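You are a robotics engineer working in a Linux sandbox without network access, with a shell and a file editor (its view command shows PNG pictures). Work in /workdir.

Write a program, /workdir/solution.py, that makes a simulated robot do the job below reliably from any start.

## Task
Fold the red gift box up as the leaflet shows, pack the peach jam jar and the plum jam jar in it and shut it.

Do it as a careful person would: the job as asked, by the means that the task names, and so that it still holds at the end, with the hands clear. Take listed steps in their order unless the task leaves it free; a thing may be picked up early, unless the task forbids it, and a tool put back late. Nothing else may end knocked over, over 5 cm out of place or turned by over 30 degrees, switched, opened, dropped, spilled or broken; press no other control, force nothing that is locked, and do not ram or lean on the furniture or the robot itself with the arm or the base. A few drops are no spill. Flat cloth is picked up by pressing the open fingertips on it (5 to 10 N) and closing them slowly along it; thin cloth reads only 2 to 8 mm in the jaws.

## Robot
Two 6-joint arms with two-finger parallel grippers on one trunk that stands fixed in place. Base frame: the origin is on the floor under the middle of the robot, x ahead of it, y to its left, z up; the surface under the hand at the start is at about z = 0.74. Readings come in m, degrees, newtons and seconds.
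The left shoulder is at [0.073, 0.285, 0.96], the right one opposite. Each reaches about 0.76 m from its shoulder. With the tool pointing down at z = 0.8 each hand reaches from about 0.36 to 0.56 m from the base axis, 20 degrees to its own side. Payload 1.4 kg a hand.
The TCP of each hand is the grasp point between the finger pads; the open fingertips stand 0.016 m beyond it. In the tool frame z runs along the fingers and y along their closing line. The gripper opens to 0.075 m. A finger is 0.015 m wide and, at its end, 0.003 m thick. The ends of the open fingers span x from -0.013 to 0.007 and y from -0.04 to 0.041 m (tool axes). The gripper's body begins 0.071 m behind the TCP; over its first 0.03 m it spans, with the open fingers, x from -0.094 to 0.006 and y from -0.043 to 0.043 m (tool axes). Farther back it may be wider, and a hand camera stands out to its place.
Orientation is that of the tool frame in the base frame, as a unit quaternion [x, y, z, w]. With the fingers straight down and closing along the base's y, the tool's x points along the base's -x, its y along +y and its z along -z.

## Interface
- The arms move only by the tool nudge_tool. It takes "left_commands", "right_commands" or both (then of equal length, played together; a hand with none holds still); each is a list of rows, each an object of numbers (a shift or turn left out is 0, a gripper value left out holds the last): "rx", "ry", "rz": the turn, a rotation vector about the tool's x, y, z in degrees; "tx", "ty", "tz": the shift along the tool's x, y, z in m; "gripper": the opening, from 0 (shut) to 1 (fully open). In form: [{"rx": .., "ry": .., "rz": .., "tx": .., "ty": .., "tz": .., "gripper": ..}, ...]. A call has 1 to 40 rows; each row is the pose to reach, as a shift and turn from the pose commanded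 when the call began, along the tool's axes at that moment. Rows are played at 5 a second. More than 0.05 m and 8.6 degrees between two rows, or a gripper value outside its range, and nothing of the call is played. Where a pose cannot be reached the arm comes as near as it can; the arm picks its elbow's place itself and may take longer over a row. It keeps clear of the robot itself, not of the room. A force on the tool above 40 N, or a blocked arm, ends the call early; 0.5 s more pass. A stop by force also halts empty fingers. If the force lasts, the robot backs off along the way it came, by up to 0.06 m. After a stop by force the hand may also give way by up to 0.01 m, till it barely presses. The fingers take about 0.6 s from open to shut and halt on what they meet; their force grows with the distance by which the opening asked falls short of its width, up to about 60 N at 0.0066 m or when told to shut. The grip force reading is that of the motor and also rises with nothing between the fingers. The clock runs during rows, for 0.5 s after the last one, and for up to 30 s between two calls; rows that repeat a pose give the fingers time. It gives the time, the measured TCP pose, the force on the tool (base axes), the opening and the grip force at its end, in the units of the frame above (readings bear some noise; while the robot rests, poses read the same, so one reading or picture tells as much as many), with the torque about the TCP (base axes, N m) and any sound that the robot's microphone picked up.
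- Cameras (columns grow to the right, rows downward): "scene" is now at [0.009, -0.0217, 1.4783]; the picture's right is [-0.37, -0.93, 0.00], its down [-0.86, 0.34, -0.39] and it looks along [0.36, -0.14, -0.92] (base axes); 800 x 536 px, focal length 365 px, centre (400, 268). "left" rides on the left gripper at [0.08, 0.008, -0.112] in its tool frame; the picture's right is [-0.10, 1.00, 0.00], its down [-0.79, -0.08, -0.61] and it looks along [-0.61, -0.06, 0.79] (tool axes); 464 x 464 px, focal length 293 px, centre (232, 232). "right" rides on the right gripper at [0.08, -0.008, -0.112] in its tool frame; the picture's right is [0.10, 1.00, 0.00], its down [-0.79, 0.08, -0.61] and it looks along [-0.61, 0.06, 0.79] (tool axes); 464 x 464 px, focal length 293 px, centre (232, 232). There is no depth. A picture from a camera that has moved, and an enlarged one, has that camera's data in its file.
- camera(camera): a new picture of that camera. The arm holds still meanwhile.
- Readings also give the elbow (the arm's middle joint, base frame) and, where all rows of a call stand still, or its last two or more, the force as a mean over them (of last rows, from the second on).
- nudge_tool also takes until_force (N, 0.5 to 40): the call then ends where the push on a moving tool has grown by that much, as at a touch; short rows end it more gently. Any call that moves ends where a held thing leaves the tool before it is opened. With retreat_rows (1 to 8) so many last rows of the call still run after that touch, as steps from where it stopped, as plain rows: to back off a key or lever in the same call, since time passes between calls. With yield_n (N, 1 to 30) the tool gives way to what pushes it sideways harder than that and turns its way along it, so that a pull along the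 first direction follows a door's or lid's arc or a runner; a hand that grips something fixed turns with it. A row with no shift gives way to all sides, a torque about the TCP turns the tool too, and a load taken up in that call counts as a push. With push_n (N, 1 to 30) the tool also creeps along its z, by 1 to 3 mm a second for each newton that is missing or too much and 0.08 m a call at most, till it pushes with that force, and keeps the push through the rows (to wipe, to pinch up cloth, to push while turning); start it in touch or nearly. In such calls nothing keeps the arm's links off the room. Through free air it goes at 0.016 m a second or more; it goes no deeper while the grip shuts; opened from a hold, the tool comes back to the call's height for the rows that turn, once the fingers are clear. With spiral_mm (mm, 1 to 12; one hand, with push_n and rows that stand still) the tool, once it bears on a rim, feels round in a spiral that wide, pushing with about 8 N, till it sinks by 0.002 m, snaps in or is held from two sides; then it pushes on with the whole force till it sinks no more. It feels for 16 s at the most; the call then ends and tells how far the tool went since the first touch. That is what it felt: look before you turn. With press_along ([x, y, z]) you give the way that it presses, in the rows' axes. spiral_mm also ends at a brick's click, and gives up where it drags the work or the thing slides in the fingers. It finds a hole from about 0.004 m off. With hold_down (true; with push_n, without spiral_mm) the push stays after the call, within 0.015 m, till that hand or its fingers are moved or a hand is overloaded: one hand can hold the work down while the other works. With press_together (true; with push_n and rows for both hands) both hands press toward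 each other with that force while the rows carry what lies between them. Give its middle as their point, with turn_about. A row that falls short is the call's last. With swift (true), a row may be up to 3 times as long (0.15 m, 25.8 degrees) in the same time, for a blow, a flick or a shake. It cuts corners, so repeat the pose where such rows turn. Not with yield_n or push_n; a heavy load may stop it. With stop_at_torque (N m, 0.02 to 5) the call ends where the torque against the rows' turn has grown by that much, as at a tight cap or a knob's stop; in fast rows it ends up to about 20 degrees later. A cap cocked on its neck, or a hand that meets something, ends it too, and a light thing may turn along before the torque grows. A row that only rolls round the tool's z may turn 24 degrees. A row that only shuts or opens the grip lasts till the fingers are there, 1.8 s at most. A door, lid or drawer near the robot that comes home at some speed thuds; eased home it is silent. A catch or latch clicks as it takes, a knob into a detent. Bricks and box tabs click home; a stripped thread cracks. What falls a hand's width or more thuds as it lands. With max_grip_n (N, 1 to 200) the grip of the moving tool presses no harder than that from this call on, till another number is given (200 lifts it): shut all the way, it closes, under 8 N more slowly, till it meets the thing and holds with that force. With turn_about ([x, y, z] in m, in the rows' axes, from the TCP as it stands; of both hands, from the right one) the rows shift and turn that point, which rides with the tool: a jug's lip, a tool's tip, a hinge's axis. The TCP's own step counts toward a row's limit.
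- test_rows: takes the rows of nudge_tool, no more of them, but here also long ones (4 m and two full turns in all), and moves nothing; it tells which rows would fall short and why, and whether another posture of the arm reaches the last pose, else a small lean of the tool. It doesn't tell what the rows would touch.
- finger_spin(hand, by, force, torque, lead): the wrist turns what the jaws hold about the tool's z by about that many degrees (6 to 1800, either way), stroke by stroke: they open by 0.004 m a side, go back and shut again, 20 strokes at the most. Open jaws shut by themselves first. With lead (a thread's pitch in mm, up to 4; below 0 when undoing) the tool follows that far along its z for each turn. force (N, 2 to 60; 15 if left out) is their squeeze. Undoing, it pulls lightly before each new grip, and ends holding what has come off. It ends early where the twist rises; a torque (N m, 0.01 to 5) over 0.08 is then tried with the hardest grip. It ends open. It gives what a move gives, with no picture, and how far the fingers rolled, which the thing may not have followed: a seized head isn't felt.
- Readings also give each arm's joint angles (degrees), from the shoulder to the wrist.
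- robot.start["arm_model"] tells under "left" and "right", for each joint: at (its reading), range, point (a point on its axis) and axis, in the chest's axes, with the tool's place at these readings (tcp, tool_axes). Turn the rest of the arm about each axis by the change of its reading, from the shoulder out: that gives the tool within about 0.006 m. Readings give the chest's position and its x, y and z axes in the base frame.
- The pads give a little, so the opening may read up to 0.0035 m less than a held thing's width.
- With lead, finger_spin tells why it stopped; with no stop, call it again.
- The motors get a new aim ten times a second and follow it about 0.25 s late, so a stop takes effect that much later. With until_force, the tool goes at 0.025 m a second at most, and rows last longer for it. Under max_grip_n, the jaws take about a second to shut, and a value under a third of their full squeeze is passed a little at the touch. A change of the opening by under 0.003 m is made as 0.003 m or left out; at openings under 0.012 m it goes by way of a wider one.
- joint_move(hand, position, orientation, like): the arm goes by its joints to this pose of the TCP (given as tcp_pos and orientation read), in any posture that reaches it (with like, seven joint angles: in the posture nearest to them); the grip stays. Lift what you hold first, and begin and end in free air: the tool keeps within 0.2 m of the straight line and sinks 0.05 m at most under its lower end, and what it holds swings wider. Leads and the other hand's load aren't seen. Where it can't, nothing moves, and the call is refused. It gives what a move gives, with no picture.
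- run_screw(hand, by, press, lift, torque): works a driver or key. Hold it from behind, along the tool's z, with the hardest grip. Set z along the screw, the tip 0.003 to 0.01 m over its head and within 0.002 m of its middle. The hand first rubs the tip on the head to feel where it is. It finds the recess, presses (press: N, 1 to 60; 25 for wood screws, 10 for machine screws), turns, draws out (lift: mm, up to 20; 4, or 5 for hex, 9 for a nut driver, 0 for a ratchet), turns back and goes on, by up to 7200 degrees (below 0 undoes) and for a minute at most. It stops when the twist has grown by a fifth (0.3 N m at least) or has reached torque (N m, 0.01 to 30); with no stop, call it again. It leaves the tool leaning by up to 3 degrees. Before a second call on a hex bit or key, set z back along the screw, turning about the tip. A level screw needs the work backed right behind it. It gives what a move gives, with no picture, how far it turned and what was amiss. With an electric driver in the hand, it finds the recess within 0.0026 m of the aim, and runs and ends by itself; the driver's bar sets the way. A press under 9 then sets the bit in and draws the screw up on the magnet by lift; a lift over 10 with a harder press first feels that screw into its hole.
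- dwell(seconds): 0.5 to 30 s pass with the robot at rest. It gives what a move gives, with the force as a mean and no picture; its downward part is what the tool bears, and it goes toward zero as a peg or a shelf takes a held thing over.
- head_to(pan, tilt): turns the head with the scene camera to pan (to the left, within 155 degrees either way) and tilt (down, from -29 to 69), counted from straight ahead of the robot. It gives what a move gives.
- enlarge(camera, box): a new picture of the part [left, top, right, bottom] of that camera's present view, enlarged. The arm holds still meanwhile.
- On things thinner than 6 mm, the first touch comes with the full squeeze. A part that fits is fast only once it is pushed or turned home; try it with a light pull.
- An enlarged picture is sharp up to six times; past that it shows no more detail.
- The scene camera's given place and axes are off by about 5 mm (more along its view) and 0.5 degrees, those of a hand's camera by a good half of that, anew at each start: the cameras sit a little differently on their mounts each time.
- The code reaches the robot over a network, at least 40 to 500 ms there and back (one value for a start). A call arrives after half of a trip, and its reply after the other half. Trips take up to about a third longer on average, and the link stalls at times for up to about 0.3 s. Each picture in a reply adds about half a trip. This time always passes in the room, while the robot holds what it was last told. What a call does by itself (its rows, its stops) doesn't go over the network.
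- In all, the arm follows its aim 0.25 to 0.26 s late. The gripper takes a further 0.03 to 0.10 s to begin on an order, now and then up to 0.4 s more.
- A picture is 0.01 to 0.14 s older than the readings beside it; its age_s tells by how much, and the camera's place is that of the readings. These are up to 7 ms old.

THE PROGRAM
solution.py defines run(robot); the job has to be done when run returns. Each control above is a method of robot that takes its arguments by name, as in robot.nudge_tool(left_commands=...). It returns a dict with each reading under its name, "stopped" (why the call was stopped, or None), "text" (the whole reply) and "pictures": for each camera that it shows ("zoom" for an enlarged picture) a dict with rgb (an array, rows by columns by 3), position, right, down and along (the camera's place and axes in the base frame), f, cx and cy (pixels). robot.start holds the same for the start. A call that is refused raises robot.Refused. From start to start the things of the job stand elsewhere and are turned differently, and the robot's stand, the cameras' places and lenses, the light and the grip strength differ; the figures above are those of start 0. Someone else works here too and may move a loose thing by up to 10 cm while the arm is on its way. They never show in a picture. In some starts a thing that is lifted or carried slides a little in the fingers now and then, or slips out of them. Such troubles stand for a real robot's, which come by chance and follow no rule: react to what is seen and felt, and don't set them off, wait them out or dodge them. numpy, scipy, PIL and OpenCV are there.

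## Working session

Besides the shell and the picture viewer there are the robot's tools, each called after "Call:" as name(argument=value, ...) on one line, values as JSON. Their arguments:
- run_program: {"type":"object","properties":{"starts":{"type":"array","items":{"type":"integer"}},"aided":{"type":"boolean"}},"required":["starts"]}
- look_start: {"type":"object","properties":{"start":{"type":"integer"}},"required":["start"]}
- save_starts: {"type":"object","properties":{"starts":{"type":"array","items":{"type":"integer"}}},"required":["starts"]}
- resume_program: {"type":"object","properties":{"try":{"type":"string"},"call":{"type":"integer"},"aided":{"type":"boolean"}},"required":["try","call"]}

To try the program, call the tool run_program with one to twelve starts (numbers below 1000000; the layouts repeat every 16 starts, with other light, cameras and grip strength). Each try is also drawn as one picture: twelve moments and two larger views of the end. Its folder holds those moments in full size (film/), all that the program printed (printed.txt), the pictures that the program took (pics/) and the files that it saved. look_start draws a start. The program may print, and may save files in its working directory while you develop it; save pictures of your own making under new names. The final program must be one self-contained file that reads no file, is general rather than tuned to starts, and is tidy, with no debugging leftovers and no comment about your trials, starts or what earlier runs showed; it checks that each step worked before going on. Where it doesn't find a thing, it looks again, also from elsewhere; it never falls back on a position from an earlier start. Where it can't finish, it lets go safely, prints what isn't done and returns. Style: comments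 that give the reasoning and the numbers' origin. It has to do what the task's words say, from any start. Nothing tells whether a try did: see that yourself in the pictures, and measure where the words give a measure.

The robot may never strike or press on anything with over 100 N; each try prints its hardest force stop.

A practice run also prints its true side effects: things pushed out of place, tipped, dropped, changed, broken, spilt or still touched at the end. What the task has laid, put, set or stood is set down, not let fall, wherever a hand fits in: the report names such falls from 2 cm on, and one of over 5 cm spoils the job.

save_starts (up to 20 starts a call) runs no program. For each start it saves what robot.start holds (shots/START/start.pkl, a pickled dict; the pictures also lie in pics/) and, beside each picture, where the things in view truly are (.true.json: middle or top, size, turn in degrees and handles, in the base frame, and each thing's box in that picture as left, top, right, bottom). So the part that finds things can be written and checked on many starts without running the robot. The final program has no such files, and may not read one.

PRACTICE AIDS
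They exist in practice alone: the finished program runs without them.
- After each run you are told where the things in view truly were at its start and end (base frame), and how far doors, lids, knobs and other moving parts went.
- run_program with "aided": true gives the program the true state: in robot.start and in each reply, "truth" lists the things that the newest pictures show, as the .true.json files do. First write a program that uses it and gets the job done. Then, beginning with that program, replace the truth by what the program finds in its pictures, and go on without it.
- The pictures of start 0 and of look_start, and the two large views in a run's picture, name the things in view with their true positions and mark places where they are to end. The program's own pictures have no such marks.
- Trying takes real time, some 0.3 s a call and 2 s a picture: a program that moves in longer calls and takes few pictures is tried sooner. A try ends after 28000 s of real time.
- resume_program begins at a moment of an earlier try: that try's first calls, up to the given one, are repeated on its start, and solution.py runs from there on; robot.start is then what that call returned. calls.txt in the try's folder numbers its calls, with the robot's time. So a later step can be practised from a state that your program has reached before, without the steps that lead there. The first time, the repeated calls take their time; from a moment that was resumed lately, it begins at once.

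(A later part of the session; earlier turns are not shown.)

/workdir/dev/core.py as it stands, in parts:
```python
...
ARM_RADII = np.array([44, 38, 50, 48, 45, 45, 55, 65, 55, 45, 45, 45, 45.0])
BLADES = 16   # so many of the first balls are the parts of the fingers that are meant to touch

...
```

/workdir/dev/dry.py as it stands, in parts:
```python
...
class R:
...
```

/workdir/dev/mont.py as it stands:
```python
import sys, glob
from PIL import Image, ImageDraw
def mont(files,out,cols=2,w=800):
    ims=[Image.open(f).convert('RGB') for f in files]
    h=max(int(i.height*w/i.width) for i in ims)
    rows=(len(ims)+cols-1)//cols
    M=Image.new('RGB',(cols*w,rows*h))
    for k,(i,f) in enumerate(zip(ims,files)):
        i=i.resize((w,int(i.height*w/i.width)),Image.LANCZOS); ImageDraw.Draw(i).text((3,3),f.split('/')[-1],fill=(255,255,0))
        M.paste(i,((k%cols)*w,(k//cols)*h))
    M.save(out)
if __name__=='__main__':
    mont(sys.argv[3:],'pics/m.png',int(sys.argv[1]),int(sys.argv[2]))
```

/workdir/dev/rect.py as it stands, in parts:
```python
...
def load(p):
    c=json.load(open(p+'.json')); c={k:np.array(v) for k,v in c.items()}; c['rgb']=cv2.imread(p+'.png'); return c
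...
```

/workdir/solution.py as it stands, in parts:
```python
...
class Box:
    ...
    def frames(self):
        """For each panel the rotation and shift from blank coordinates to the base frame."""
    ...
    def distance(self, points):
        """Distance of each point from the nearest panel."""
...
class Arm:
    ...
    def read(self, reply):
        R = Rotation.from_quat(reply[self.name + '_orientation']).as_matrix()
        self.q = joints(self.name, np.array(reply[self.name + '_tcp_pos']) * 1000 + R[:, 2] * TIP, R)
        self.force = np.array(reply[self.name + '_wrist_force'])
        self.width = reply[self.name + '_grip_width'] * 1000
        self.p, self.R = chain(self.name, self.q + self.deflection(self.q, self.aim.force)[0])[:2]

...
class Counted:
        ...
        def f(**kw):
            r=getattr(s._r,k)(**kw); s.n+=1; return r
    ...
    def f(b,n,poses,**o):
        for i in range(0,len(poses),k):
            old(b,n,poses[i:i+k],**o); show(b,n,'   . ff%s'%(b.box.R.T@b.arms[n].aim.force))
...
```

```bash
cd /workdir && cat dev/truth.py && cat dev/m2.py && cat dev/m1.py && cat dev/dry.py && cat dev/mk.sh dev/l.sh dev/v.sh
```

```text
# ---------------------------------------------------------------- DEV: truth and log
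import os, time, pickle
np.set_printoptions(precision=1, suppress=True, linewidth=200)
CAL={2:{'right':[-.8,-.35,-.2,1.1,-.29,2.1],'left':[.54,-.6,-.1,-.3,2.03,2.33]},13:{'right':[-.33,-.2,-.7,.75,.75,.58],'left':[.3,-2.3,2,-3.63,-.33,-1.53]}}
LOG=open('log.txt','w'); T0=time.time(); DRY=False; TRUE={}; ANG={}; FRESH=set()
def log(*a): print(*a,file=LOG); LOG.flush()
def trace(b,step,option,why):
    if '<lambda>' in step.__qualname__ and 'travel' in step.__qualname__: return
    if not why or (DRY and not b.rehearsing): log('   no' if why else 'FIT',step.__qualname__.replace('.<locals>',''),[o if isinstance(o,str) else np.round(o[:,2] if np.ndim(o)==2 else o,2).tolist() if isinstance(o,(int,float,tuple,np.ndarray,np.number)) else '.' for o in option],why or '')
def spy(b,r):
    FRESH.clear()
    for t in r.get('truth',[]):
        k=t['name'].replace('red gift box ',''); TRUE[k]=t
        if 'now' in t:
            k=k.replace('wall top','top').replace(' wall','').replace('lid wing','wing').replace(' flap',''); ANG[k]=t['now']; FRESH.add(k)
    extra=[l for l in r.get('text','').split('\n') if l and not l.startswith(('left_','right_','chest','head','t:','left joints','right joints','stops so far'))]
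    if extra and 'nudge' not in extra[0] and not r.get('pictures'): log('  TEXT',extra)
def angles(): return ' '.join('%s=%.0f'%(''.join(w[0] for w in k.split()).upper() if ' ' in k else k,ANG[k]) for k in sorted(FRESH) if abs(ANG[k])>1.6)
def show(b,n,tag=''):
    if b.rehearsing or DRY: return
    a=b.arms[n]; t=TRUE['red gift box']; L=b.box.R.T
    log(tag,n[0],'t%.0f'%b.reply['t'],'tip',L@(a.p-b.box.t),'err',L@(a.p-a.aim.p),'F',L@a.force,'w%.1f/%.0f'%(a.width,b.reply[n+'_grip_force']),'|',angles(),'| box',(L@(np.array(t['centre'])*1000-b.box.t))[:2].round(0),round(wrap(t['yaw']-b.box.yaw)),t['tilt'])
def from_truth(b):
    t=TRUE['red gift box']; c=np.array(t['centre'])*1000
    b.box=(b.box or Box(np.eye(3),(0,0,0))).placed(c[0],c[1],t['yaw']).folded(ANG)
def look(b):
    if b.rehearsing or DRY: return
    r=b.robot.camera(camera='scene'); b.scene=r['pictures']['scene']; spy(b,r); from_truth(b)
def zoom(b,P,half):
    if b.rehearsing or DRY: return
    c=b.scene; d=np.array(P)/1000-c['position']; z=d@c['along']
    x=d@c['right']/z*c['f']+c['cx']; y=d@c['down']/z*c['f']+c['cy']; h=half/1000/z*c['f']
    spy(b,b.robot.enlarge(camera='scene',box=[int(max(0,x-h*1.49)),int(max(0,y-h)),int(min(800,x+h*1.49)),int(min(536,y+h))]))
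def begin(robot,room=715):
    b=Bot(Counted(robot)); start=startno(); room=[590,780,720,620,720,760,625,670,750,600,740,710,770,720,690,680][start%16]
    for n,a in b.arms.items(): a.offsets=np.array(CAL.get(start,CAL[2])[n]); a.read(robot.start); a.settle()
    spy(b,robot.start); b.room=room
    if DRY: from_truth(b)
    b.park()
    if not DRY:
        b.anchor('left'); b.anchor('right'); b.robot.head_to(pan=0,tilt=60); look(b)
    b.jars={k.split()[0]:np.array([*(np.array(t['centre'][:2])*1000),TABLE]) for k,t in TRUE.items() if 'jar' in k}
    return b
def glance(b,name):
    if b.rehearsing or DRY: return
    if name in FRESH: b.box=b.box.folded({name:ANG[name]})
class Counted:
    def __init__(s,robot,n=0): s._r,s.n,s.start=robot,n,robot.start; s.Refused=getattr(robot,'Refused',Exception)
    def __getattr__(s,k):
        def f(**kw):
            r=getattr(s._r,k)(**kw); s.n+=1; return r
        return f
def startno(): return int(os.getcwd().split('start')[-1]) if 'start' in os.getcwd() else int(os.environ.get('ST',2))
def checkpoint(b,tag):
    if DRY: log('--',tag,b.box.t[:2].round(0),round(b.box.yaw),{k:round(b.box[k]) for k in PANEL if abs(b.box[k])>1}); return
    d={k:v for k,v in vars(b).items() if k not in('robot','reply')}; os.makedirs('/workdir/dev/ck',exist_ok=True)
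    pickle.dump(({k:([dict(vars(a),aim=vars(a.aim)) for a in v.values()] if k=='arms' else (v.R,v.t,v.angles) if k=='box' else v) for k,v in d.items()},b.robot.n,TRUE,ANG),open(f'/workdir/dev/ck/{startno()}_{tag}.pkl','wb'))
    log('CHECKPOINT',tag,os.path.basename(os.getcwd()),'call',b.robot.n,'t',b.reply['t'],'|',b.box.t[:2].round(0),round(b.box.yaw),angles())
def resume(robot,tag):
    d,n,t,a=pickle.load(open(f'/workdir/dev/ck/{startno()}_{tag}.pkl','rb')); b=Bot(Counted(robot,n)); TRUE.update(t); ANG.update(a)
    for k,v in d.items():
        if k=='arms':
            for arm,st in zip(b.arms.values(),v): vars(arm).update(st,aim=Pose(**st['aim']))
        else: setattr(b,k,Box(*v) if k=='box' else v)
    return b
def run(robot):
    if DRY: return main(robot)
    try: main(robot)
    except Exception as e:
        import traceback; log('ERROR',repr(e),[(f.name,f.lineno) for f in traceback.extract_tb(e.__traceback__) if f.name!='first'])
        robot.camera(camera='scene')
def stepwise(k):
    """dev: braced moves are played in pieces of k rows with a log line each"""
    old=braced
    def f(b,n,poses,**o):
        for i in range(0,len(poses),k):
            old(b,n,poses[i:i+k],**o); show(b,n,'   . ff%s'%(b.box.R.T@b.arms[n].aim.force))
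    globals()['braced']=f


def main(robot):
    b = resume(robot,'square'); look(b); b.box=b.box.folded({'front':85})
    for side in SIDE: turn_front_ear(b, side)
    checkpoint(b,'fears')
    for side in SIDE: raise_back_ear(b, side)
    checkpoint(b,'bears')
    m=raise_back(b,380); checkpoint(b,'back')
    roll_side(b,OTHER[m]); checkpoint(b,'side1')
    unpinch(b,m); b.park(m); look(b); checkpoint(b,'side1b')
    roll_side(b,m); checkpoint(b,'side2')


def main(robot):
    b = begin(robot)
    clear_jars(b); look(b); checkpoint(b,'jars')
    try:
        raise_front(b)
    except Unfit:
        for side in SIDE:
            try: raise_back_ear(b, side); break
            except Unfit: pass
        checkpoint(b,'ear')
        slide(b, max(360, b.room-370), 0, 0 if abs(b.box.yaw) < 90 else 180); checkpoint(b,'side')
        raise_front(b)
    if DRY: b.box=b.box.folded({'left front ear':-34,'right front ear':-34})
    checkpoint(b,'front')
    slide(b, max(380, b.room-370), 0, -90); checkpoint(b,'square')
    for side in SIDE: turn_front_ear(b, side)
    checkpoint(b,'fears')
    for side in SIDE: raise_back_ear(b, side)
    checkpoint(b,'bears')
import sys,pickle,json,os,collections,traceback,time,numpy as np
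src=open('/workdir/solution.py').read(); os.makedirs(f'/tmp/d{os.getpid()}'); os.chdir(f'/tmp/d{os.getpid()}'); G={}; exec(compile(src,'/workdir/solution.py','exec'),G); G['DRY']=True
N=os.environ['ST']=sys.argv[1] if len(sys.argv)==2 else '2'
st=pickle.load(open(f'/workdir/shots/{N}/start.pkl','rb')); st['truth']=list({t['name']:t for f in('scene','left','right') for t in json.load(open(f'/workdir/shots/{N}/pics/000_{f}.true.json'))['things']}.values())
if len(sys.argv)>2:
    x,y,a=map(float,sys.argv[1:4]); st['truth'][0].update(centre=[x/1000,y/1000,.741],yaw=a); st['truth']=[t for t in st['truth'] if 'jar' not in t['name']]
class R:
    start=st; rows=0; calls=0
    def nudge_tool(s,**kw):
        for k,v in kw.items():
            if k.endswith('commands'):
                A=np.array([[0]*6]+[[r[c] for c in('tx','ty','tz','rx','ry','rz')] for r in v]); Rt=G['Rotation'].from_rotvec(A[:,3:],degrees=True)
                d=np.linalg.norm(np.diff(A[:,:3],axis=0),axis=1).max(); a=np.degrees((Rt[:-1].inv()*Rt[1:]).magnitude()).max()
                if d>.05 or a>8.6: print('ROW TOO LONG',d,a)
        R.rows+=len(v) if isinstance(v,list) else max(len(x) for x in kw.values() if isinstance(x,list)); R.calls+=1
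G['Bot'].note=lambda s,r,moved=():None
t0=time.time()
try: G['run'](R())
except Exception as e: print('Error',repr(e),[f.name for f in traceback.extract_tb(e.__traceback__) if f.name not in('first','<module>')][:8],traceback.extract_tb(e.__traceback__)[-1].lineno)
L=open('log.txt').read().split('\n'); c=collections.Counter()
for l in L:
    if l.startswith('   no'): c[l.split()[1]+':'+l.split('] ')[-1]]+=1
    else:
        if c: print('    no',dict(c)); c.clear()
        print(l[:170])
print('rows',R.rows,'calls',R.calls,'sim~',R.rows*.2+R.calls*.9,'cpu %.0f'%(time.time()-t0))
#!/bin/bash
cd /workdir; cat dev/core.py dev/truth.py dev/steps.py dev/$1.py > solution.py
#!/bin/bash
# log of run $1 (default newest), lines from $2
cd /workdir; for d in $(ls -d runs/${1:-$(ls runs | tail -1 | cut -c1-3)}_*); do echo $d; grep -v '^FIT.*lambda' $d/log.txt | tail -n ${2:-100} | sed 's/  */ /g; s/\[ /[/g' | cut -c1-190; done
#!/bin/bash
# usage: v.sh cols width : log + montage of the newest run
d=$(ls -d runs/* | sort | tail -1); echo $d; cut -c1-220 $d/log.txt; tail -5 $d/printed.txt
python3 dev/mont.py ${1:-4} ${2:-400} $(ls $d/pics/*.png | grep -v '/000_' | grep -v scene)
```

View /workdir/start0/pics/000_scene.png

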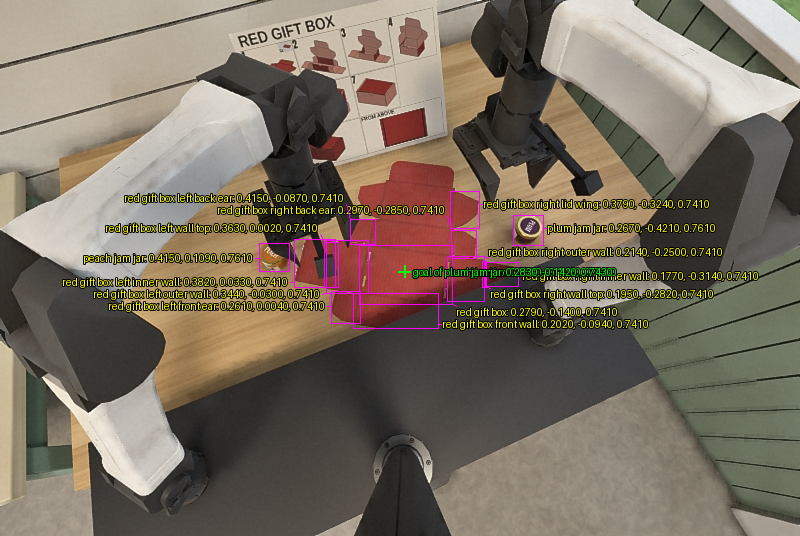

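```bash
cd /workdir && ls && ls pics | head -50 && ls runs | tail -20 && ls runs/046_start2 && python3 - <<'E'
import json
t=json.load(open('/workdir/shots/2/pics/000_scene.true.json'))
for x in t['things']: print({k:v for k,v in x.items() if k not in('box',)})
E
```

```text
dev
pics
runs
shots
solution.py
start0
m.png
m0.png
m1.png
m2.png
m3.png
rect.png
034_start2
035_start13
035_start2
036_start13
036_start2
037_start13
037_start2
038_start2
039_start2
040_start13
040_start2
041_start13
041_start2
042_start2
043_start2
044_start2
045_start2
046_start2
047_start2
048_start2
calls.txt
film
film.png
log.txt
pics
printed.txt
solution.py
{'name': 'red gift box', 'centre': [0.408, -0.059, 0.741], 'size': [0.186, 0.113, 0.003], 'yaw': -94.0, 'tilt': 0, 'foot_top_z': [0.74, 0.743]}
{'name': 'peach jam jar', 'centre': [0.488, 0.273, 0.761], 'size': [0.054, 0.054, 0.042], 'yaw': -65.0, 'tilt': 0, 'foot_top_z': [0.74, 0.782]}
{'name': 'red gift box inside', 'top': [0.412, -0.059, 0.743], 'size': [0.142, 0.086], 'yaw': -94.0}
{'name': 'plum jam jar', 'centre': [0.243, -0.339, 0.761], 'size': [0.054, 0.054, 0.042], 'yaw': -74.0, 'tilt': 0, 'foot_top_z': [0.74, 0.782]}
{'name': 'red gift box right front ear', 'centre': [0.312, -0.168, 0.741], 'handles': [[0.314, -0.187, 0.741]], 'moves': 'turns', 'axis': [-1.0, 0.06, 0.0], 'pivot': [0.311, -0.143, 0.741], 'now': -0.0, 'shut_open': [90.0, 0.0]}
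{'name': 'red gift box right wall top', 'centre': [0.397, -0.223, 0.741], 'moves': 'turns', 'axis': [-1.0, 0.06, 0.0], 'pivot': [0.398, -0.22, 0.741], 'now': 0.0, 'shut_open': [90.0, 0.0]}
{'name': 'red gift box right inner wall', 'centre': [0.395, -0.26, 0.741], 'handles': [[0.393, -0.286, 0.741]], 'moves': 'turns', 'axis': [-1.0, 0.06, 0.0], 'pivot': [0.397, -0.226, 0.741], 'now': 0.0, 'shut_open': [90.0, 0.0]}
{'name': 'red gift box right outer wall', 'centre': [0.4, -0.186, 0.741], 'moves': 'turns', 'axis': [-1.0, 0.06, 0.0], 'pivot': [0.402, -0.152, 0.741], 'now': -0.0, 'shut_open': [90.0, 0.0]}
{'name': 'red gift box right back ear', 'centre': [0.489, -0.179, 0.741], 'handles': [[0.484, -0.198, 0.741]], 'moves': 'turns', 'axis': [-1.0, 0.06, 0.0], 'pivot': [0.493, -0.154, 0.741], 'now': 0.0, 'shut_open': [90.0, 0.0]}
{'name': 'red gift box front wall', 'centre': [0.318, -0.053, 0.741], 'moves': 'turns', 'axis': [0.06, 1.0, 0.0], 'pivot': [0.351, -0.055, 0.741], 'now': 0.0, 'shut_open': [90.0, 0.0]}
{'name': 'red gift box back wall', 'centre': [0.498, -0.064, 0.741], 'moves': 'turns', 'axis': [-0.06, -1.0, 0.0], 'pivot': [0.464, -0.062, 0.741], 'now': -0.0, 'shut_open': [90.0, 0.0]}
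{'name': 'red gift box right lid wing', 'centre': [0.58, -0.177, 0.741], 'handles': [[0.589, -0.203, 0.741]], 'moves': 'turns', 'axis': [-1.0, 0.06, 0.0], 'pivot': [0.58, -0.152, 0.741], 'now': 0.0, 'shut_open': [90.0, 0.0]}
{'name': 'red gift box left front ear', 'centre': [0.326, 0.062, 0.741], 'handles': [[0.331, 0.081, 0.741]], 'moves': 'turns', 'axis': [1.0, -0.06, 0.0], 'pivot': [0.322, 0.037, 0.741], 'now': -0.0, 'shut_open': [90.0, 0.0]}
{'name': 'red gift box lid', 'centre': [0.587, -0.07, 0.741], 'moves': 'turns', 'axis': [-0.06, -1.0, 0.0], 'pivot': [0.532, -0.066, 0.741], 'now': -0.0, 'shut_open': [90.0, 0.0]}
{'name': 'red gift box left outer wall', 'centre': [0.416, 0.069, 0.741], 'moves': 'turns', 'axis': [1.0, -0.06, 0.0], 'pivot': [0.414, 0.035, 0.741], 'now': -0.0, 'shut_open': [90.0, 0.0]}
{'name': 'red gift box left back ear', 'centre': [0.504, 0.051, 0.741], 'handles': [[0.501, 0.07, 0.741]], 'moves': 'turns', 'axis': [1.0, -0.06, 0.0], 'pivot': [0.504, 0.025, 0.741], 'now': 0.0, 'shut_open': [90.0, 0.0]}
```

```bash
cd /workdir && export OMP_NUM_THREADS=1 && python3 - <<'E'
s=open('dev/dry.py').read()
add='''
if os.environ.get('WHY'):
    old=G['Bot'].check
    def chk(b,state,moving,box,touch):
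        try: old(b,state,moving,box,touch)
        except G['Unfit'] as e:
            fr=[f for f in traceback.extract_stack() if f.filename.endswith('solution.py')]
            if os.environ['WHY'] in [f.name for f in fr]:
                msg=''
                for n in moving:
                    pose,q,cmd=state[n]; c,r=G['shape'](n,*q,pose.opening); k0=G['BLADES'] if touch else 0
                    if str(e)=='box':
                        d=(box.distance(c)-r)[k0:]; i=d.argmin()+k0; R,t=box.frames(); loc=(c[i]-t[:,None])@R
                        bes=(loc[...,:2]@G['SIDES'][...,:2].transpose(0,2,1)-G['SIDES'][:,None,:,2]).max(2); ab=np.abs(loc[...,2]-1.5)-1.5
                        j=np.hypot(np.maximum(bes,0),np.maximum(ab,0)).argmin()
                        msg+=' %s ball%d %s d=%.1f %s'%(n,i,(pose.R.T@(c[i]-pose.p)).round(0),d.min(),G['PANELS'][j][0])
                    if str(e)=='joint limit': msg+=' %s %s'%(n,cmd.round(0))
                    if str(e)=='table': i=(c[:,2]-r)[k0:].argmin()+k0; msg+=' ball%d z=%.0f'%(i,c[i,2]-r[i]-740)
                    if str(e)=='wrist load': msg+=' %s'%(cmd-q).round(0)
                    if str(e)=='own body': c,r=G['shape'](n,*cmd,pose.opening); dd=(np.hypot(np.maximum(c[:-9,0]-158,0),np.maximum(c[:-9,2]-888,0))-.85*r[:-9]); msg+=' ball%d %s %.0f'%(dd.argmin(),c[dd.argmin()].round(0),dd.min())
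                    msg+=' tip %s'%(box.R.T@(pose.p-box.t)).round(0)
                if str(e)=='other arm':
                    (a,ra),(bb,rb)=[G['shape'](n,*state[n][1],state[n][0].opening) for n in state]; D=np.linalg.norm(a[:,None]-bb,axis=2)-ra[:,None]-rb
                    msg+=' balls %s d=%.0f'%(np.unravel_index(D.argmin(),D.shape),D.min())
                print('WHY',b.rehearsing,e,msg,[(f.name,f.lineno) for f in fr if f.name not in('first','run','main','go','move','<lambda>','<module>')][-2:],{k:round(box[k]) for k in G['PANEL'] if 'outer' in k or 'inner' in k or k in('lid','back','tuck') if abs(box[k])>1})
            raise
    G['Bot'].check=chk
'''
s=s.replace("t0=time.time()",add+"t0=time.time()")
open('dev/dry.py','w').write(s)
E
dev/mk.sh m2; WHY=roll_side python3 dev/dry.py 2 | cut -c1-260 | tail -40
```

```text
WHY quick box  right ball17 [  1. -21. -38.] d=0.0 right outer tip [78.  8. 31.] [('roll_side', 957), ('work', 949)] {'back': 88, 'right outer': 90, 'right inner': 61}
WHY quick box  right ball16 [  1.   4. -38.] d=-0.1 right inner tip [220.   8. -24.] [('roll_side', 957), ('work', 939)] {'back': 88}
WHY quick box  right ball17 [  1. -21. -38.] d=-0.0 right outer tip [78.  8. 31.] [('roll_side', 957), ('work', 949)] {'back': 88, 'right outer': 90, 'right inner': 61}
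WHY quick box  right ball16 [  1.   5. -38.] d=-1.3 right inner tip [220.   8. -24.] [('roll_side', 957), ('work', 939)] {'back': 88}
WHY quick box  right ball47 [-80. -10. -84.] d=-4.0 right wing tip [73.  8. 69.] [('roll_side', 957), ('work', 949)] {'back': 88, 'right outer': 90}
WHY quick box  right ball47 [-80. -10. -84.] d=-4.0 right wing tip [73.  8. 69.] [('roll_side', 957), ('work', 949)] {'back': 88, 'right outer': 90}
WHY quick box  right ball16 [  1.   4. -38.] d=-0.6 right inner tip [219.   8. -24.] [('roll_side', 957), ('work', 939)] {'back': 88}
WHY quick box  right ball16 [  1.   5. -38.] d=-2.6 right inner tip [220.   8. -24.] [('roll_side', 957), ('work', 939)] {'back': 88}
Error Unfit('box') ['run', 'main', 'roll_side'] 381
    no {'turn_front_ear.work:joint limit': 24, 'turn_front_ear.work:out of reach': 3}
FIT turn_front_ear.work [50, 'left', [60, 90], [0.34, 0.41, -0.85], 40] 
    no {'turn_front_ear.work.<lambda>:joint limit': 1}
FIT turn_front_ear.work.<lambda> [-1] 
    no {'turn_front_ear.work:joint limit': 2}
FIT turn_front_ear.work [170, 'left', [60, 90], [-0.18, 0.5, -0.85], 40] 
FIT turn_front_ear.work.<lambda> [1] 
    no {'turn_front_ear.work:box': 9, 'turn_front_ear.work:joint limit': 10, 'turn_front_ear.work:out of reach': 2}
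FIT turn_front_ear.work [60, 'right', [-60, 170], [0.34, -0.41, -0.85], 40] 
    no {'turn_front_ear.work.<lambda>:joint limit': 1}
FIT turn_front_ear.work.<lambda> [-1] 
    no {'turn_front_ear.work:box': 3}
FIT turn_front_ear.work [170, 'right', [-60, 170], [0.34, -0.41, -0.85], 40] 
FIT turn_front_ear.work.<lambda> [1] 
-- fears [385.   1.] -91 {'front': 85, 'left front ear': 91, 'left back ear': 93, 'right front ear': 91}
FIT raise_panel.work [[90, 82], [-30, 85], 'right', [0.34, -0.41, -0.85], 40] 
FIT raise_panel.work.<lambda> [[-1.0, 0.02, 0.0], 0] 
FIT raise_panel.work.<lambda> [[-1.0, 0.02, 0.0], 0] 
-- bears [385.   1.] -91 {'front': 85, 'left front ear': 91, 'left back ear': 93, 'right front ear': 91, 'right back ear': 93}
    no {'raise_back.stage:out of reach': 4}
FIT raise_back.stage ['right', 0, '.'] 
FIT raise_back.stage ['left', 5, 'right'] 
-- back [380.   1.] -91 {'front': 85, 'back': 88, 'left front ear': 91, 'left back ear': 93, 'right front ear': 91, 'right back ear': 93}
    no {'roll_side.work:box': 8}

rows 840 calls 68 sim~ 229.2 cpu 5
```

```bash
cd /workdir && export OMP_NUM_THREADS=1 && sed -i 's/^BLADES = 16 /BLADES = 22 /' dev/core.py && dev/mk.sh m2; WHY=roll_side python3 dev/dry.py 2 | cut -c1-260 | grep -v 'turn_front\|raise_panel' | tail -30
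```

```text
WHY quick box  right ball23 [ -1. -18. -52.] d=0.2 right outer tip [83.  8. 24.] [('roll_side', 957), ('work', 949)] {'back': 88, 'right outer': 90, 'right inner': 75}
WHY quick box  right ball23 [ -1. -18. -52.] d=0.2 right outer tip [83.  8. 24.] [('roll_side', 957), ('work', 949)] {'back': 88, 'right outer': 90, 'right inner': 75}
WHY quick box  right ball23 [ -1. -18. -52.] d=0.0 right outer tip [83.  8. 24.] [('roll_side', 957), ('work', 949)] {'back': 88, 'right outer': 90, 'right inner': 75}
WHY quick box  right ball23 [ -1. -18. -52.] d=0.0 right outer tip [83.  8. 24.] [('roll_side', 957), ('work', 949)] {'back': 88, 'right outer': 90, 'right inner': 75}
WHY quick box  right ball47 [-80. -10. -84.] d=-4.0 right wing tip [73.  8. 69.] [('roll_side', 957), ('work', 949)] {'back': 88, 'right outer': 90}
WHY quick box  right ball47 [-80. -10. -84.] d=-4.0 right wing tip [73.  8. 69.] [('roll_side', 957), ('work', 949)] {'back': 88, 'right outer': 90}
WHY quick box  right ball23 [ -1. -21. -52.] d=0.0 right outer tip [81.  8. 27.] [('roll_side', 957), ('work', 949)] {'back': 88, 'right outer': 90, 'right inner': 68}
WHY quick box  right ball23 [ -1. -21. -52.] d=0.0 right outer tip [81.  8. 27.] [('roll_side', 957), ('work', 949)] {'back': 88, 'right outer': 90, 'right inner': 68}
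Error Unfit('box') ['run', 'main', 'roll_side'] 381
-- fears [385.   1.] -91 {'front': 85, 'left front ear': 91, 'left back ear': 93, 'right front ear': 91}
-- bears [385.   1.] -91 {'front': 85, 'left front ear': 91, 'left back ear': 93, 'right front ear': 91, 'right back ear': 93}
    no {'raise_back.stage:out of reach': 4}
FIT raise_back.stage ['right', 0, '.'] 
FIT raise_back.stage ['left', 5, 'right'] 
-- back [380.   1.] -91 {'front': 85, 'back': 88, 'left front ear': 91, 'left back ear': 93, 'right front ear': 91, 'right back ear': 93}
    no {'roll_side.work:box': 8}

rows 840 calls 68 sim~ 229.2 cpu 6
```

```bash
cd /workdir && export OMP_NUM_THREADS=1 && sed -i 's/^BLADES = 22 /BLADES = 28 /' dev/core.py && dev/mk.sh m2; WHY=roll_side python3 dev/dry.py 2 | cut -c1-260 | grep -v 'turn_front\|raise_panel' | tail -30
```

```text
-- fears [385.   1.] -91 {'front': 85, 'left front ear': 91, 'left back ear': 93, 'right front ear': 91}
-- bears [385.   1.] -91 {'front': 85, 'left front ear': 91, 'left back ear': 93, 'right front ear': 91, 'right back ear': 93}
    no {'raise_back.stage:out of reach': 4}
FIT raise_back.stage ['right', 0, '.'] 
FIT raise_back.stage ['left', 5, 'right'] 
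-- back [380.   1.] -91 {'front': 85, 'back': 88, 'left front ear': 91, 'left back ear': 93, 'right front ear': 91, 'right back ear': 93}
FIT roll_side.work [26, 40] 
-- side1 [380.   1.] -91 {'front': 85, 'back': 88, 'left front ear': 91, 'left back ear': 93, 'right front ear': 91, 'right back ear': 93, 'right outer': 90, 'right top':
-- side1b [380.   1.] -91 {'front': 85, 'back': 88, 'left front ear': 91, 'left back ear': 93, 'right front ear': 91, 'right back ear': 93, 'right outer': 90, 'right top'
FIT roll_side.work [26, 40] 
-- side2 [380.   1.] -91 {'front': 85, 'back': 88, 'left front ear': 91, 'left back ear': 93, 'left outer': 90, 'left top': 90, 'left inner': 90, 'right front ear': 91, '

rows 1038 calls 92 sim~ 290.40000000000003 cpu 6
```

Call:
resume_program(try="046_start2", call=61, aided=true)

```text
start 2: the program ran to its end; ended at 452 s after 108 calls; force stops 0; side effects: jam box right side is still touched; jam box right inner is still touched; picture: runs/049_start2/film.png
truly, at the start (base frame, m): red gift box middle [0.408, -0.059, 0.741], turned -94.0 degrees; peach jam jar middle [0.488, 0.273, 0.761], turned -65.0 degrees; red gift box inside top [0.412, -0.059, 0.743], turned -94.0 degrees; plum jam jar middle [0.243, -0.339, 0.761], turned -74.0 degrees; red gift box right front ear middle [0.312, -0.168, 0.741], turned to -0.0 degrees (shut 90.0, open 0.0); red gift box right wall top middle [0.397, -0.223, 0.741], turned to 0.0 degrees (shut 90.0, open 0.0); red gift box right inner wall middle [0.395, -0.26, 0.741], turned to 0.0 degrees (shut 90.0, open 0.0); red gift box right outer wall middle [0.4, -0.186, 0.741], turned to -0.0 degrees (shut 90.0, open 0.0); red gift box right back ear middle [0.489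, -0.179, 0.741], turned to 0.0 degrees (shut 90.0, open 0.0); red gift box front wall middle [0.318, -0.053, 0.741], turned to 0.0 degrees (shut 90.0, open 0.0); red gift box back wall middle [0.498, -0.064, 0.741], turned to -0.0 degrees (shut 90.0, open 0.0); red gift box right lid wing middle [0.58, -0.177, 0.741], turned to 0.0 degrees (shut 90.0, open 0.0); red gift box left front ear middle [0.326, 0.062, 0.741], turned to -0.0 degrees (shut 90.0, open 0.0); red gift box lid middle [0.587, -0.07, 0.741], turned to -0.0 degrees (shut 90.0, open 0.0); red gift box left outer wall middle [0.416, 0.069, 0.741], turned to -0.0 degrees (shut 90.0, open 0.0); red gift box left back ear middle [0.504, 0.051, 0.741], turned to 0.0 degrees (shut 90.0, open 0.0)
truly, at the end (base frame, m): red gift box middle [0.393, 0.008, 0.741], turned -87.0 degrees; peach jam jar middle [0.328, 0.447, 0.761], turned -65.0 degrees; red gift box inside top [0.397, 0.008, 0.743], turned -87.0 degrees; red gift box right inner wall middle [0.398, -0.079, 0.778], turned to 107.2 degrees (shut 90.0, open 0.0); red gift box right outer wall middle [0.398, -0.085, 0.776], turned to 89.9 degrees (shut 90.0, open 0.0); red gift box right wall top middle [0.398, -0.082, 0.811], turned to 72.9 degrees (shut 90.0, open 0.0); red gift box right front ear middle [0.364, -0.084, 0.776], turned to 89.5 degrees (shut 90.0, open 0.0); red gift box right lid wing middle [0.472, -0.095, 0.863], turned to 0.1 degrees (shut 90.0, open 0.0); red gift box front wall middle [0.334, 0.005, 0.775], turned to 85.5 degrees (shut 90.0, open 0.0); red gift box back wall middle [0.454, 0.011, 0.775], turned to 82.5 degrees (shut 90.0, open 0.0); red gift box lid middle [0.467, 0.012, 0.863], turned to -1.2 degrees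 (shut 90.0, open 0.0); red gift box left back ear middle [0.424, 0.1, 0.777], turned to 87.7 degrees (shut 90.0, open 0.0); red gift box left front ear middle [0.354, 0.097, 0.776], turned to 87.6 degrees (shut 90.0, open 0.0); red gift box tuck flap middle [0.479, 0.012, 0.947], turned to 0.0 degrees (shut 90.0, open 0.0); red gift box left outer wall middle [0.386, 0.135, 0.742], turned to 0.4 degrees (shut 90.0, open 0.0); red gift box left lid wing middle [0.461, 0.119, 0.863], turned to 0.1 degrees (shut 90.0, open 0.0)
truly, parts that move: red gift box right front ear turns from 90 (shut) to 0 (open) degrees: -0 at the start, -36.7 to 166.5 on the way, 89.5 at the end; red gift box right wall top turns from 90 (shut) to 0 (open) degrees: 0 at the start, 0 to 96.5 on the way, 72.9 at the end; red gift box right inner wall turns from 90 (shut) to 0 (open) degrees: 0 at the start, 0 to 107.2 on the way, 107.2 at the end; red gift box right outer wall turns from 90 (shut) to 0 (open) degrees: -0 at the start, -0.2 to 90.4 on the way, 89.9 at the end; red gift box right back ear turns from 90 (shut) to 0 (open) degrees: 0 at the start, 0 to 172 on the way, 89.5 at the end; red gift box front wall turns from 90 (shut) to 0 (open) degrees: 0 at the start, 0 to 90.8 on the way, 85.5 at the end; red gift box back wall turns from 90 (shut) to 0 (open) degrees: -0 at the start, -0 to 88.7 on the way, 82.5 at the end; red gift box right lid wing turns from 90 (shut) to 0 (open) degrees: 0 at the start, 0 to 0.1 on the way, 0.1 at the end
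```

```bash
cd /workdir && dev/l.sh 049 100; ls runs/049_start2/pics | tr '\n' ' '
```

```text
runs/049_start2
FIT turn_front_ear.work [50, 'left', [60, 90], [0.34, 0.41, -0.85], 40] 
brace r t177 tip [60.1 90.5 6.7] err [0.1 0.5 0.8] F [-0.2 0.7 10.6] w40.1/0 | front=84 LBE=91 RFE=-36 | box [0. 0.] 0 0
pinched l t184 tip [-125.3 -82.8 43.2] err [1.3 -0.1 0.2] F [0.5 0.1 -0.2] w2.0/56 | front=90 LBE=91 LFE=-36 | box [-0. 1.] 0 0
rolled l t188 tip [-118.4 -22. 43.4] err [0.5 -0. 0.4] F [1.1 0.8 0.3] w2.0/56 | front=90 LBE=91 LFE=49 | box [-0. 1.] 0 0
rest l t194 tip [-135.5 -53.6 89.7] err [-0.8 -2.3 -3.3] F [0.7 0.5 -0.8] w20.1/0 | front=85 LBE=91 LFE=6 | box [-0. 1.] 0 0
FIT turn_front_ear.work [170, 'left', [60, 90], [-0.18, 0.5, -0.85], 40] 
brace r t211 tip [60.7 89.5 5.3] err [0.7 -0.5 -0.6] F [0.6 -2. 12.4] w40.1/0 | front=85 LBE=91 RFE=-36 | box [0. 0.] 0 0
pinched l t218 tip [-135.8 -53. 42.8] err [-1. -1.3 -0.2] F [-0.5 -0.5 -0.6] w2.0/56 | front=90 LBE=91 LFE=6 | box [0. 0.] 0 0
rolled l t224 tip [-42.5 -46.6 43.9] err [3.2 2.1 0.9] F [2.7 1.5 1.5] w2.0/56 | front=89 LBE=91 LFE=166 RFE=-36 | box [-1. -0.] 0 0
rest l t231 tip [-91.2 -12.5 90.5] err [-2. -1. -2.5] F [-0.6 -0.3 -1.1] w20.1/0 | front=85 LBE=91 LFE=88 | box [-1. -0.] 0 0
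FIT turn_front_ear.work [60, 'right', [-60, 90], [0.09, -0.52, -0.85], 40] 
brace l t248 tip [-61.4 96.1 7.1] err [-1.4 6.1 1.2] F [-0. 0.1 12.4] w39.8/0 | front=85 LBE=77 LFE=88 | box [1. -2.] 1 0
pinched r t256 tip [124.8 -83.1 44.4] err [-1.9 -0.5 1.4] F [-0.7 -0.7 0.1] w2.0/56 | front=90 LBE=77 LFE=88 RFE=-37 | box [2. -1.] 1 0
rolled r t259 tip [113.9 -25.2 43.6] err [1.4 -7.6 0.6] F [0.1 -1. 1. ] w2.0/56 | front=91 LBE=77 LFE=88 RFE=59 | box [2. -1.] 1 0
rest r t265 tip [134.5 -48.3 90.7] err [0.5 -1.4 -2.3] F [0.1 0.1 -0.5] w20.1/0 | front=85 LBE=77 LFE=88 RFE=11 | box [1. -1.] 2 0
FIT turn_front_ear.work [170, 'right', [-60, 170], [0.34, -0.41, -0.85], 40] 
brace l t285 tip [-61.3 170.3 7.2] err [-1.3 0.3 1.3] F [-0. -1. 12.2] w40.1/0 | front=85 LBE=77 LFE=88 | box [0. 0.] 0 0
pinched r t292 tip [136.1 -52.2 42.8] err [1.9 -4.4 -0.2] F [1.3 -0.5 1.7] w2.0/55 | front=91 LBE=77 RFE=12 | box [0. 0.] 0 0
rolled r t298 tip [44.9 -49.4 43.4] err [-0.7 -0.7 0.4] F [-1.2 0.5 0.4] w2.0/56 | front=90 LBE=77 LFE=88 RFE=166 | box [1. -0.] 0 0
rest r t305 tip [89.9 -12.4 90. ] err [0.7 -0.9 -3. ] F [0.5 -0.4 -0.5] w20.1/0 | front=85 LBE=77 RFE=88 | box [1. -0.] 0 0
CHECKPOINT fears 049_start2 call 110 t 312.7 | [385. 0.] -89 LFE=88 RFE=88
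FIT raise_panel.work [[-90, 82], [30, 85], 'left', [0.34, 0.41, -0.85], 40] 
brace r t322 tip [29.3 85.4 7.7] err [-0.7 0.4 1.8] F [-0. -1.1 17.8] w39.8/0 | front=85 LBE=77 LFE=88 RFE=88 | box [0. 0.] 0 0
flat l t332 tip [-55.8 81. 7.2] err [-1.4 -1. -0.7] F [-0.6 -0.9 6.1] w0.0/41 | front=85 LBE=172 LFE=88 RFE=88 | box [0. 0.] 0 0
rest l t336 tip [-102.9 80.4 63.7] err [0.9 -1.6 -4.7] F [0.1 -0.9 -0.6] w0.0/40 | LBE=99 LFE=88 RFE=88 | box [0. 0.] 0 0
FIT raise_panel.work [[90, 82], [-30, 85], 'right', [0.34, -0.41, -0.85], 40] 
brace l t355 tip [-29.4 86.1 8.7] err [0.6 1.1 2.8] F [0.5 -0.7 17.3] w40.1/0 | front=85 LBE=92 LFE=88 RFE=88 | box [0. 0.] 0 0
lifted r t367 tip [117.9 79.7 24.7] err [6.6 -2.3 -9.5] F [5.2 -1. 1.1] w40.5/3 | LBE=92 LFE=88 RBE=25 RFE=88 | box [0. 1.] 0 0
let go r t369 tip [130.9 81.2 25. ] err [0.2 -0.8 -3.5] F [-0.9 2.7 -1.1] w40.1/0 | LBE=92 LFE=88 RBE=8 RFE=88 | box [0. 1.] 0 0
flat r t380 tip [56.5 82.6 6.7] err [2. 0.6 -1.3] F [0.9 0.4 6.7] w0.0/42 | front=85 LBE=92 LFE=88 RBE=172 RFE=88 | box [0. 1.] 0 0
rest r t383 tip [102.9 79.6 66.5] err [-1. -2.4 -1.9] F [0. 2.5 -1.4] w0.0/43 | front=85 LBE=92 LFE=88 RBE=94 RFE=88 | box [0. 1.] 0 0
CHECKPOINT bears 049_start2 call 134 t 392.6 | [386. 0.] -89 LFE=88 RFE=88
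FIT raise_back.stage ['right', 0, '.'] 
pinched r t399 tip [87.7 95.2 33.9] err [0. -1.3 0.4] F [0.5 -2.3 0.1] w2.0/56 | front=85 LBE=92 RBE=90 RFE=88 | box [-6. 0.] 0 0
cranked 50 r t403 tip [84.3 60.4 57.3] err [-3.4 2.6 4.7] F [-0.9 1.5 6.8] w2.0/56 | back=50 front=85 LBE=92 LFE=88 RBE=89 RFE=88 | box [-6. 6.] 0 0
FIT raise_back.stage ['left', 6, 'right'] 
pinched l t409 tip [-89.7 56.5 53.5] err [-0.7 -1.1 0.8] F [1.1 -0.4 1. ] w2.0/56 | back=50 LBE=91 LFE=88 RFE=88 | box [0. 0.] 0 0
cranked 88 l t419 tip [-87.3 30.9 45.2] err [1.7 4.9 2.7] F [0.2 0.2 7.7] w2.0/56 | back=88 front=85 LBE=91 LFE=88 RFE=88 | box [0. 7.] 0 1
CHECKPOINT back 049_start2 call 147 t 419.4 | [387. 6.] -89 back=88 front=85 LFE=88 RBE=89 RFE=88
FIT roll_side.work [26, 40] 
under r t427 tip [221.2 8. -26.2] err [2.3 0. -2.5] F [1.2 0.2 -0. ] w0.0/43 | back=89 front=85 LFE=88 LO=6 RBE=89 RFE=88 | box [-0. -1.] 0 6
level r t429 tip [222.2 8. 4. ] err [2.5 0. -2.3] F [1.2 0.1 -0.1] w0.0/43 | back=88 front=85 LFE=88 LO=2 RBE=89 RFE=88 RI=2 RO=6 RT=3 | box [-1. -2.] 0 2
roll [44, 0, 0] r t432 tip [183.3 7.9 75.4] err [0. -0.1 0.4] F [1.8 -0.9 -0.3] w0.0/43 | back=88 front=85 LFE=88 LO=2 RBE=89 RFE=88 RI=10 RO=32 RT=11 | box [-1. -2.] 0 2
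roll [85, 8, 0] r t435 tip [101.1 6.9 115.3] err [-0.1 -1.1 -0. ] F [2. -0.4 -0.1] w0.0/43 | back=88 front=85 LFE=88 LO=2 RBE=89 RFE=88 RI=5 RO=82 RT=6 | box [-1. -2.] 0 2
roll [90, 50, 0] r t438 tip [79.2 7.5 94.5] err [-6.6 -0.5 4.6] F [0.5 0.4 2.5] w54.1/0 | back=88 front=85 LFE=88 RBE=90 RFE=90 RI=14 RO=90 RT=36 | box [-2. -2.] 0 1
roll [90, 90, 0] r t439 tip [71.3 12. 66.8] err [-0.5 4. 5.2] F [-1.1 -1.3 5.2] w54.1/0 | back=88 front=85 LFE=88 RBE=90 RFE=90 RI=13 RO=90 RT=70 | box [-2. 0.] 2 0
roll [90, 90, 40] r t441 tip [79.7 10.7 42.4] err [6.8 2.7 1.6] F [-0.3 -0.3 4.5] w44.2/0 | back=88 front=86 LFE=88 lid=-4 RBE=90 RFE=90 RI=37 RO=89 RT=96 | box [-2. 1.] 2 0
roll [90, 90, 82] r t443 tip [85.4 11.7 30.2] err [-1. 3.7 8.8] F [-0. -0.9 5. ] w20.1/27 | back=88 front=86 LFE=88 RBE=90 RFE=90 RI=79 RO=90 RT=86 | box [-1. 2.] 3 0
clamped r t445 tip [90.2 11.8 29.5] err [0.3 3.8 9.5] F [1. -1.1 4.3] w8.8/56 | back=88 front=86 LFE=88 RBE=90 RFE=90 RI=107 RO=90 RT=73 | box [-1. 3.] 4 0
CHECKPOINT side1 049_start2 call 165 t 445.1 | [387. 6.] -89 back=88 front=86 LFE=88 RBE=90 RFE=90 RI=107 RO=90 RT=73
CHECKPOINT side1b 049_start2 call 168 t 451.6 | [393. 8.] -87 back=82 front=86 LBE=88 LFE=88 RFE=90 RI=107 RO=90 RT=73
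ERROR Unfit('box') [('run', 552), ('main', 969), ('roll_side', 957)]
086_scene.json 086_scene.png 087_scene.json 087_scene.png 101_scene.json 101_scene.png 116_scene.json 116_scene.png 130_scene.json 130_scene.png 144_scene.json 144_scene.png 155_scene.json 155_scene.png 171_scene.json 171_scene.png 176_scene.json 176_scene.png 184_scene.json 184_scene.png 190_zoom.json 190_zoom.png 192_zoom.json 192_zoom.png 194_zoom.json 194_zoom.png 196_zoom.json 196_zoom.png 198_zoom.json 198_zoom.png 201_zoom.json 201_zoom.png 203_zoom.json 203_zoom.png 206_scene.json 206_scene.png 207_scene.json 207_scene.png 
```

View /workdir/runs/049_start2/film.png

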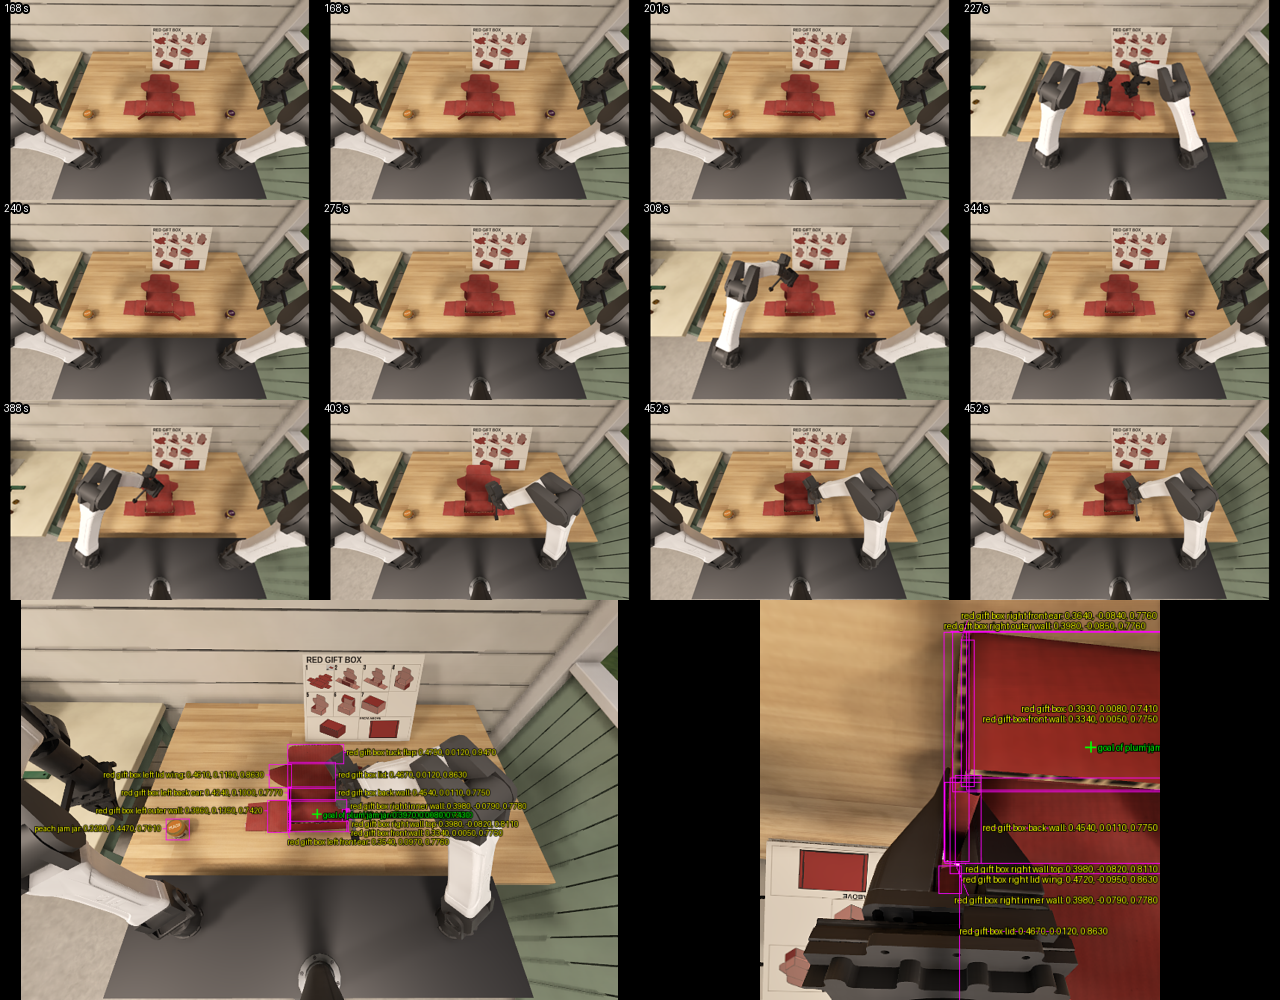

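```bash
cd /workdir && grep -i -n 'click\|heard\|sound' runs/049_start2/calls.txt runs/049_start2/printed.txt runs/049_start2/log.txt | cut -c1-300; sed -n '150,170p' runs/049_start2/calls.txt | cut -c1-200; python3 - <<'E'
import pickle
d=pickle.load(open('dev/ck/2_side1.pkl','rb'))
h=d[0]['heard']; import collections
print(collections.Counter(l.split(':')[0] for l in h.split('\n')))
print(h[-900:])
E
python3 dev/mont.py 4 400 runs/049_start2/pics/*zoom.png
```

```text
150 426.9 s nudge_tool
151 428.7 s nudge_tool
152 431.7 s nudge_tool
153 431.8 s enlarge
154 435.2 s nudge_tool
155 435.2 s enlarge
156 437.5 s nudge_tool
157 437.5 s enlarge
158 438.9 s nudge_tool
159 439.0 s enlarge
160 440.8 s nudge_tool
161 440.9 s enlarge
162 442.7 s nudge_tool
163 442.7 s enlarge
164 445.1 s nudge_tool
165 445.1 s enlarge
166 447.5 s nudge_tool
167 451.6 s nudge_tool
168 451.6 s camera
169 451.7 s camera
Counter({'left_tcp_pos': 141, 'left_orientation': 141, 'left_wrist_force': 141, 'left_wrist_torque': 141, 'left_grip_width': 141, 'left_grip_force': 141, 'left_joint angles': 141, 'left_elbow': 141, 'right_tcp_pos': 141, 'right_orientation': 141, 'right_wrist_force': 141, 'right_wrist_torque': 141, 'right_grip_width': 141, 'right_grip_force': 141, 'right_joint angles': 141, 'right_elbow': 141, 'chest position': 141, 'chest axes': 141, 'head pan, tilt': 141, "right joints allow a turn about the tool's z of": 79, "left joints allow a turn about the tool's z of": 72, 'left_mean force': 15, 'right_mean force': 15, 't': 1})
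5.1
left_tcp_pos: [0.3941, 0.0971, 0.7922]
left_orientation: [0.007, 0.93, 0.001, 0.367]
left_wrist_force: [1.2, 0.3, 6.7]
left_mean force: [1.25, -0.45, 6.83]
left_wrist_torque: [0.15, -0.21, -0.07]
left_grip_width: 0.002
left_grip_force: 56.0
left_joint angles: [38.8, 23.4, 0.0, 132.3, -12.0, 115.1, 29.6]
left_elbow: [0.1569, 0.2218, 1.2021]
right_tcp_pos: [0.3974, -0.077, 0.787]
right_orientation: [-0.046, 0.968, 0.005, 0.245]
right_wrist_force: [-1.1, -1.0, 4.3]
right_mean force: [-1.57, -1.87, 4.67]
right_wrist_torque: [-0.19, 0.06, 0.38]
right_grip_width: 0.0088
right_grip_force: 55.5
right_joint angles: [36.7, 29.7, 0.0, 115.7, 10.0, 104.9, 28.0]
right_elbow: [0.1809, -0.2101, 1.189]
right joints allow a turn about the tool's z of: [90.0, -70.0]
chest position: [0.0001, 0.0001, 0.96]
chest axes: [[1.0, 0.0, 0.0001], [0.0, 1.0, 0.0], [-0.0001, 0.0, 1.0]]
head pan, tilt: [0.0, 59.9]
```

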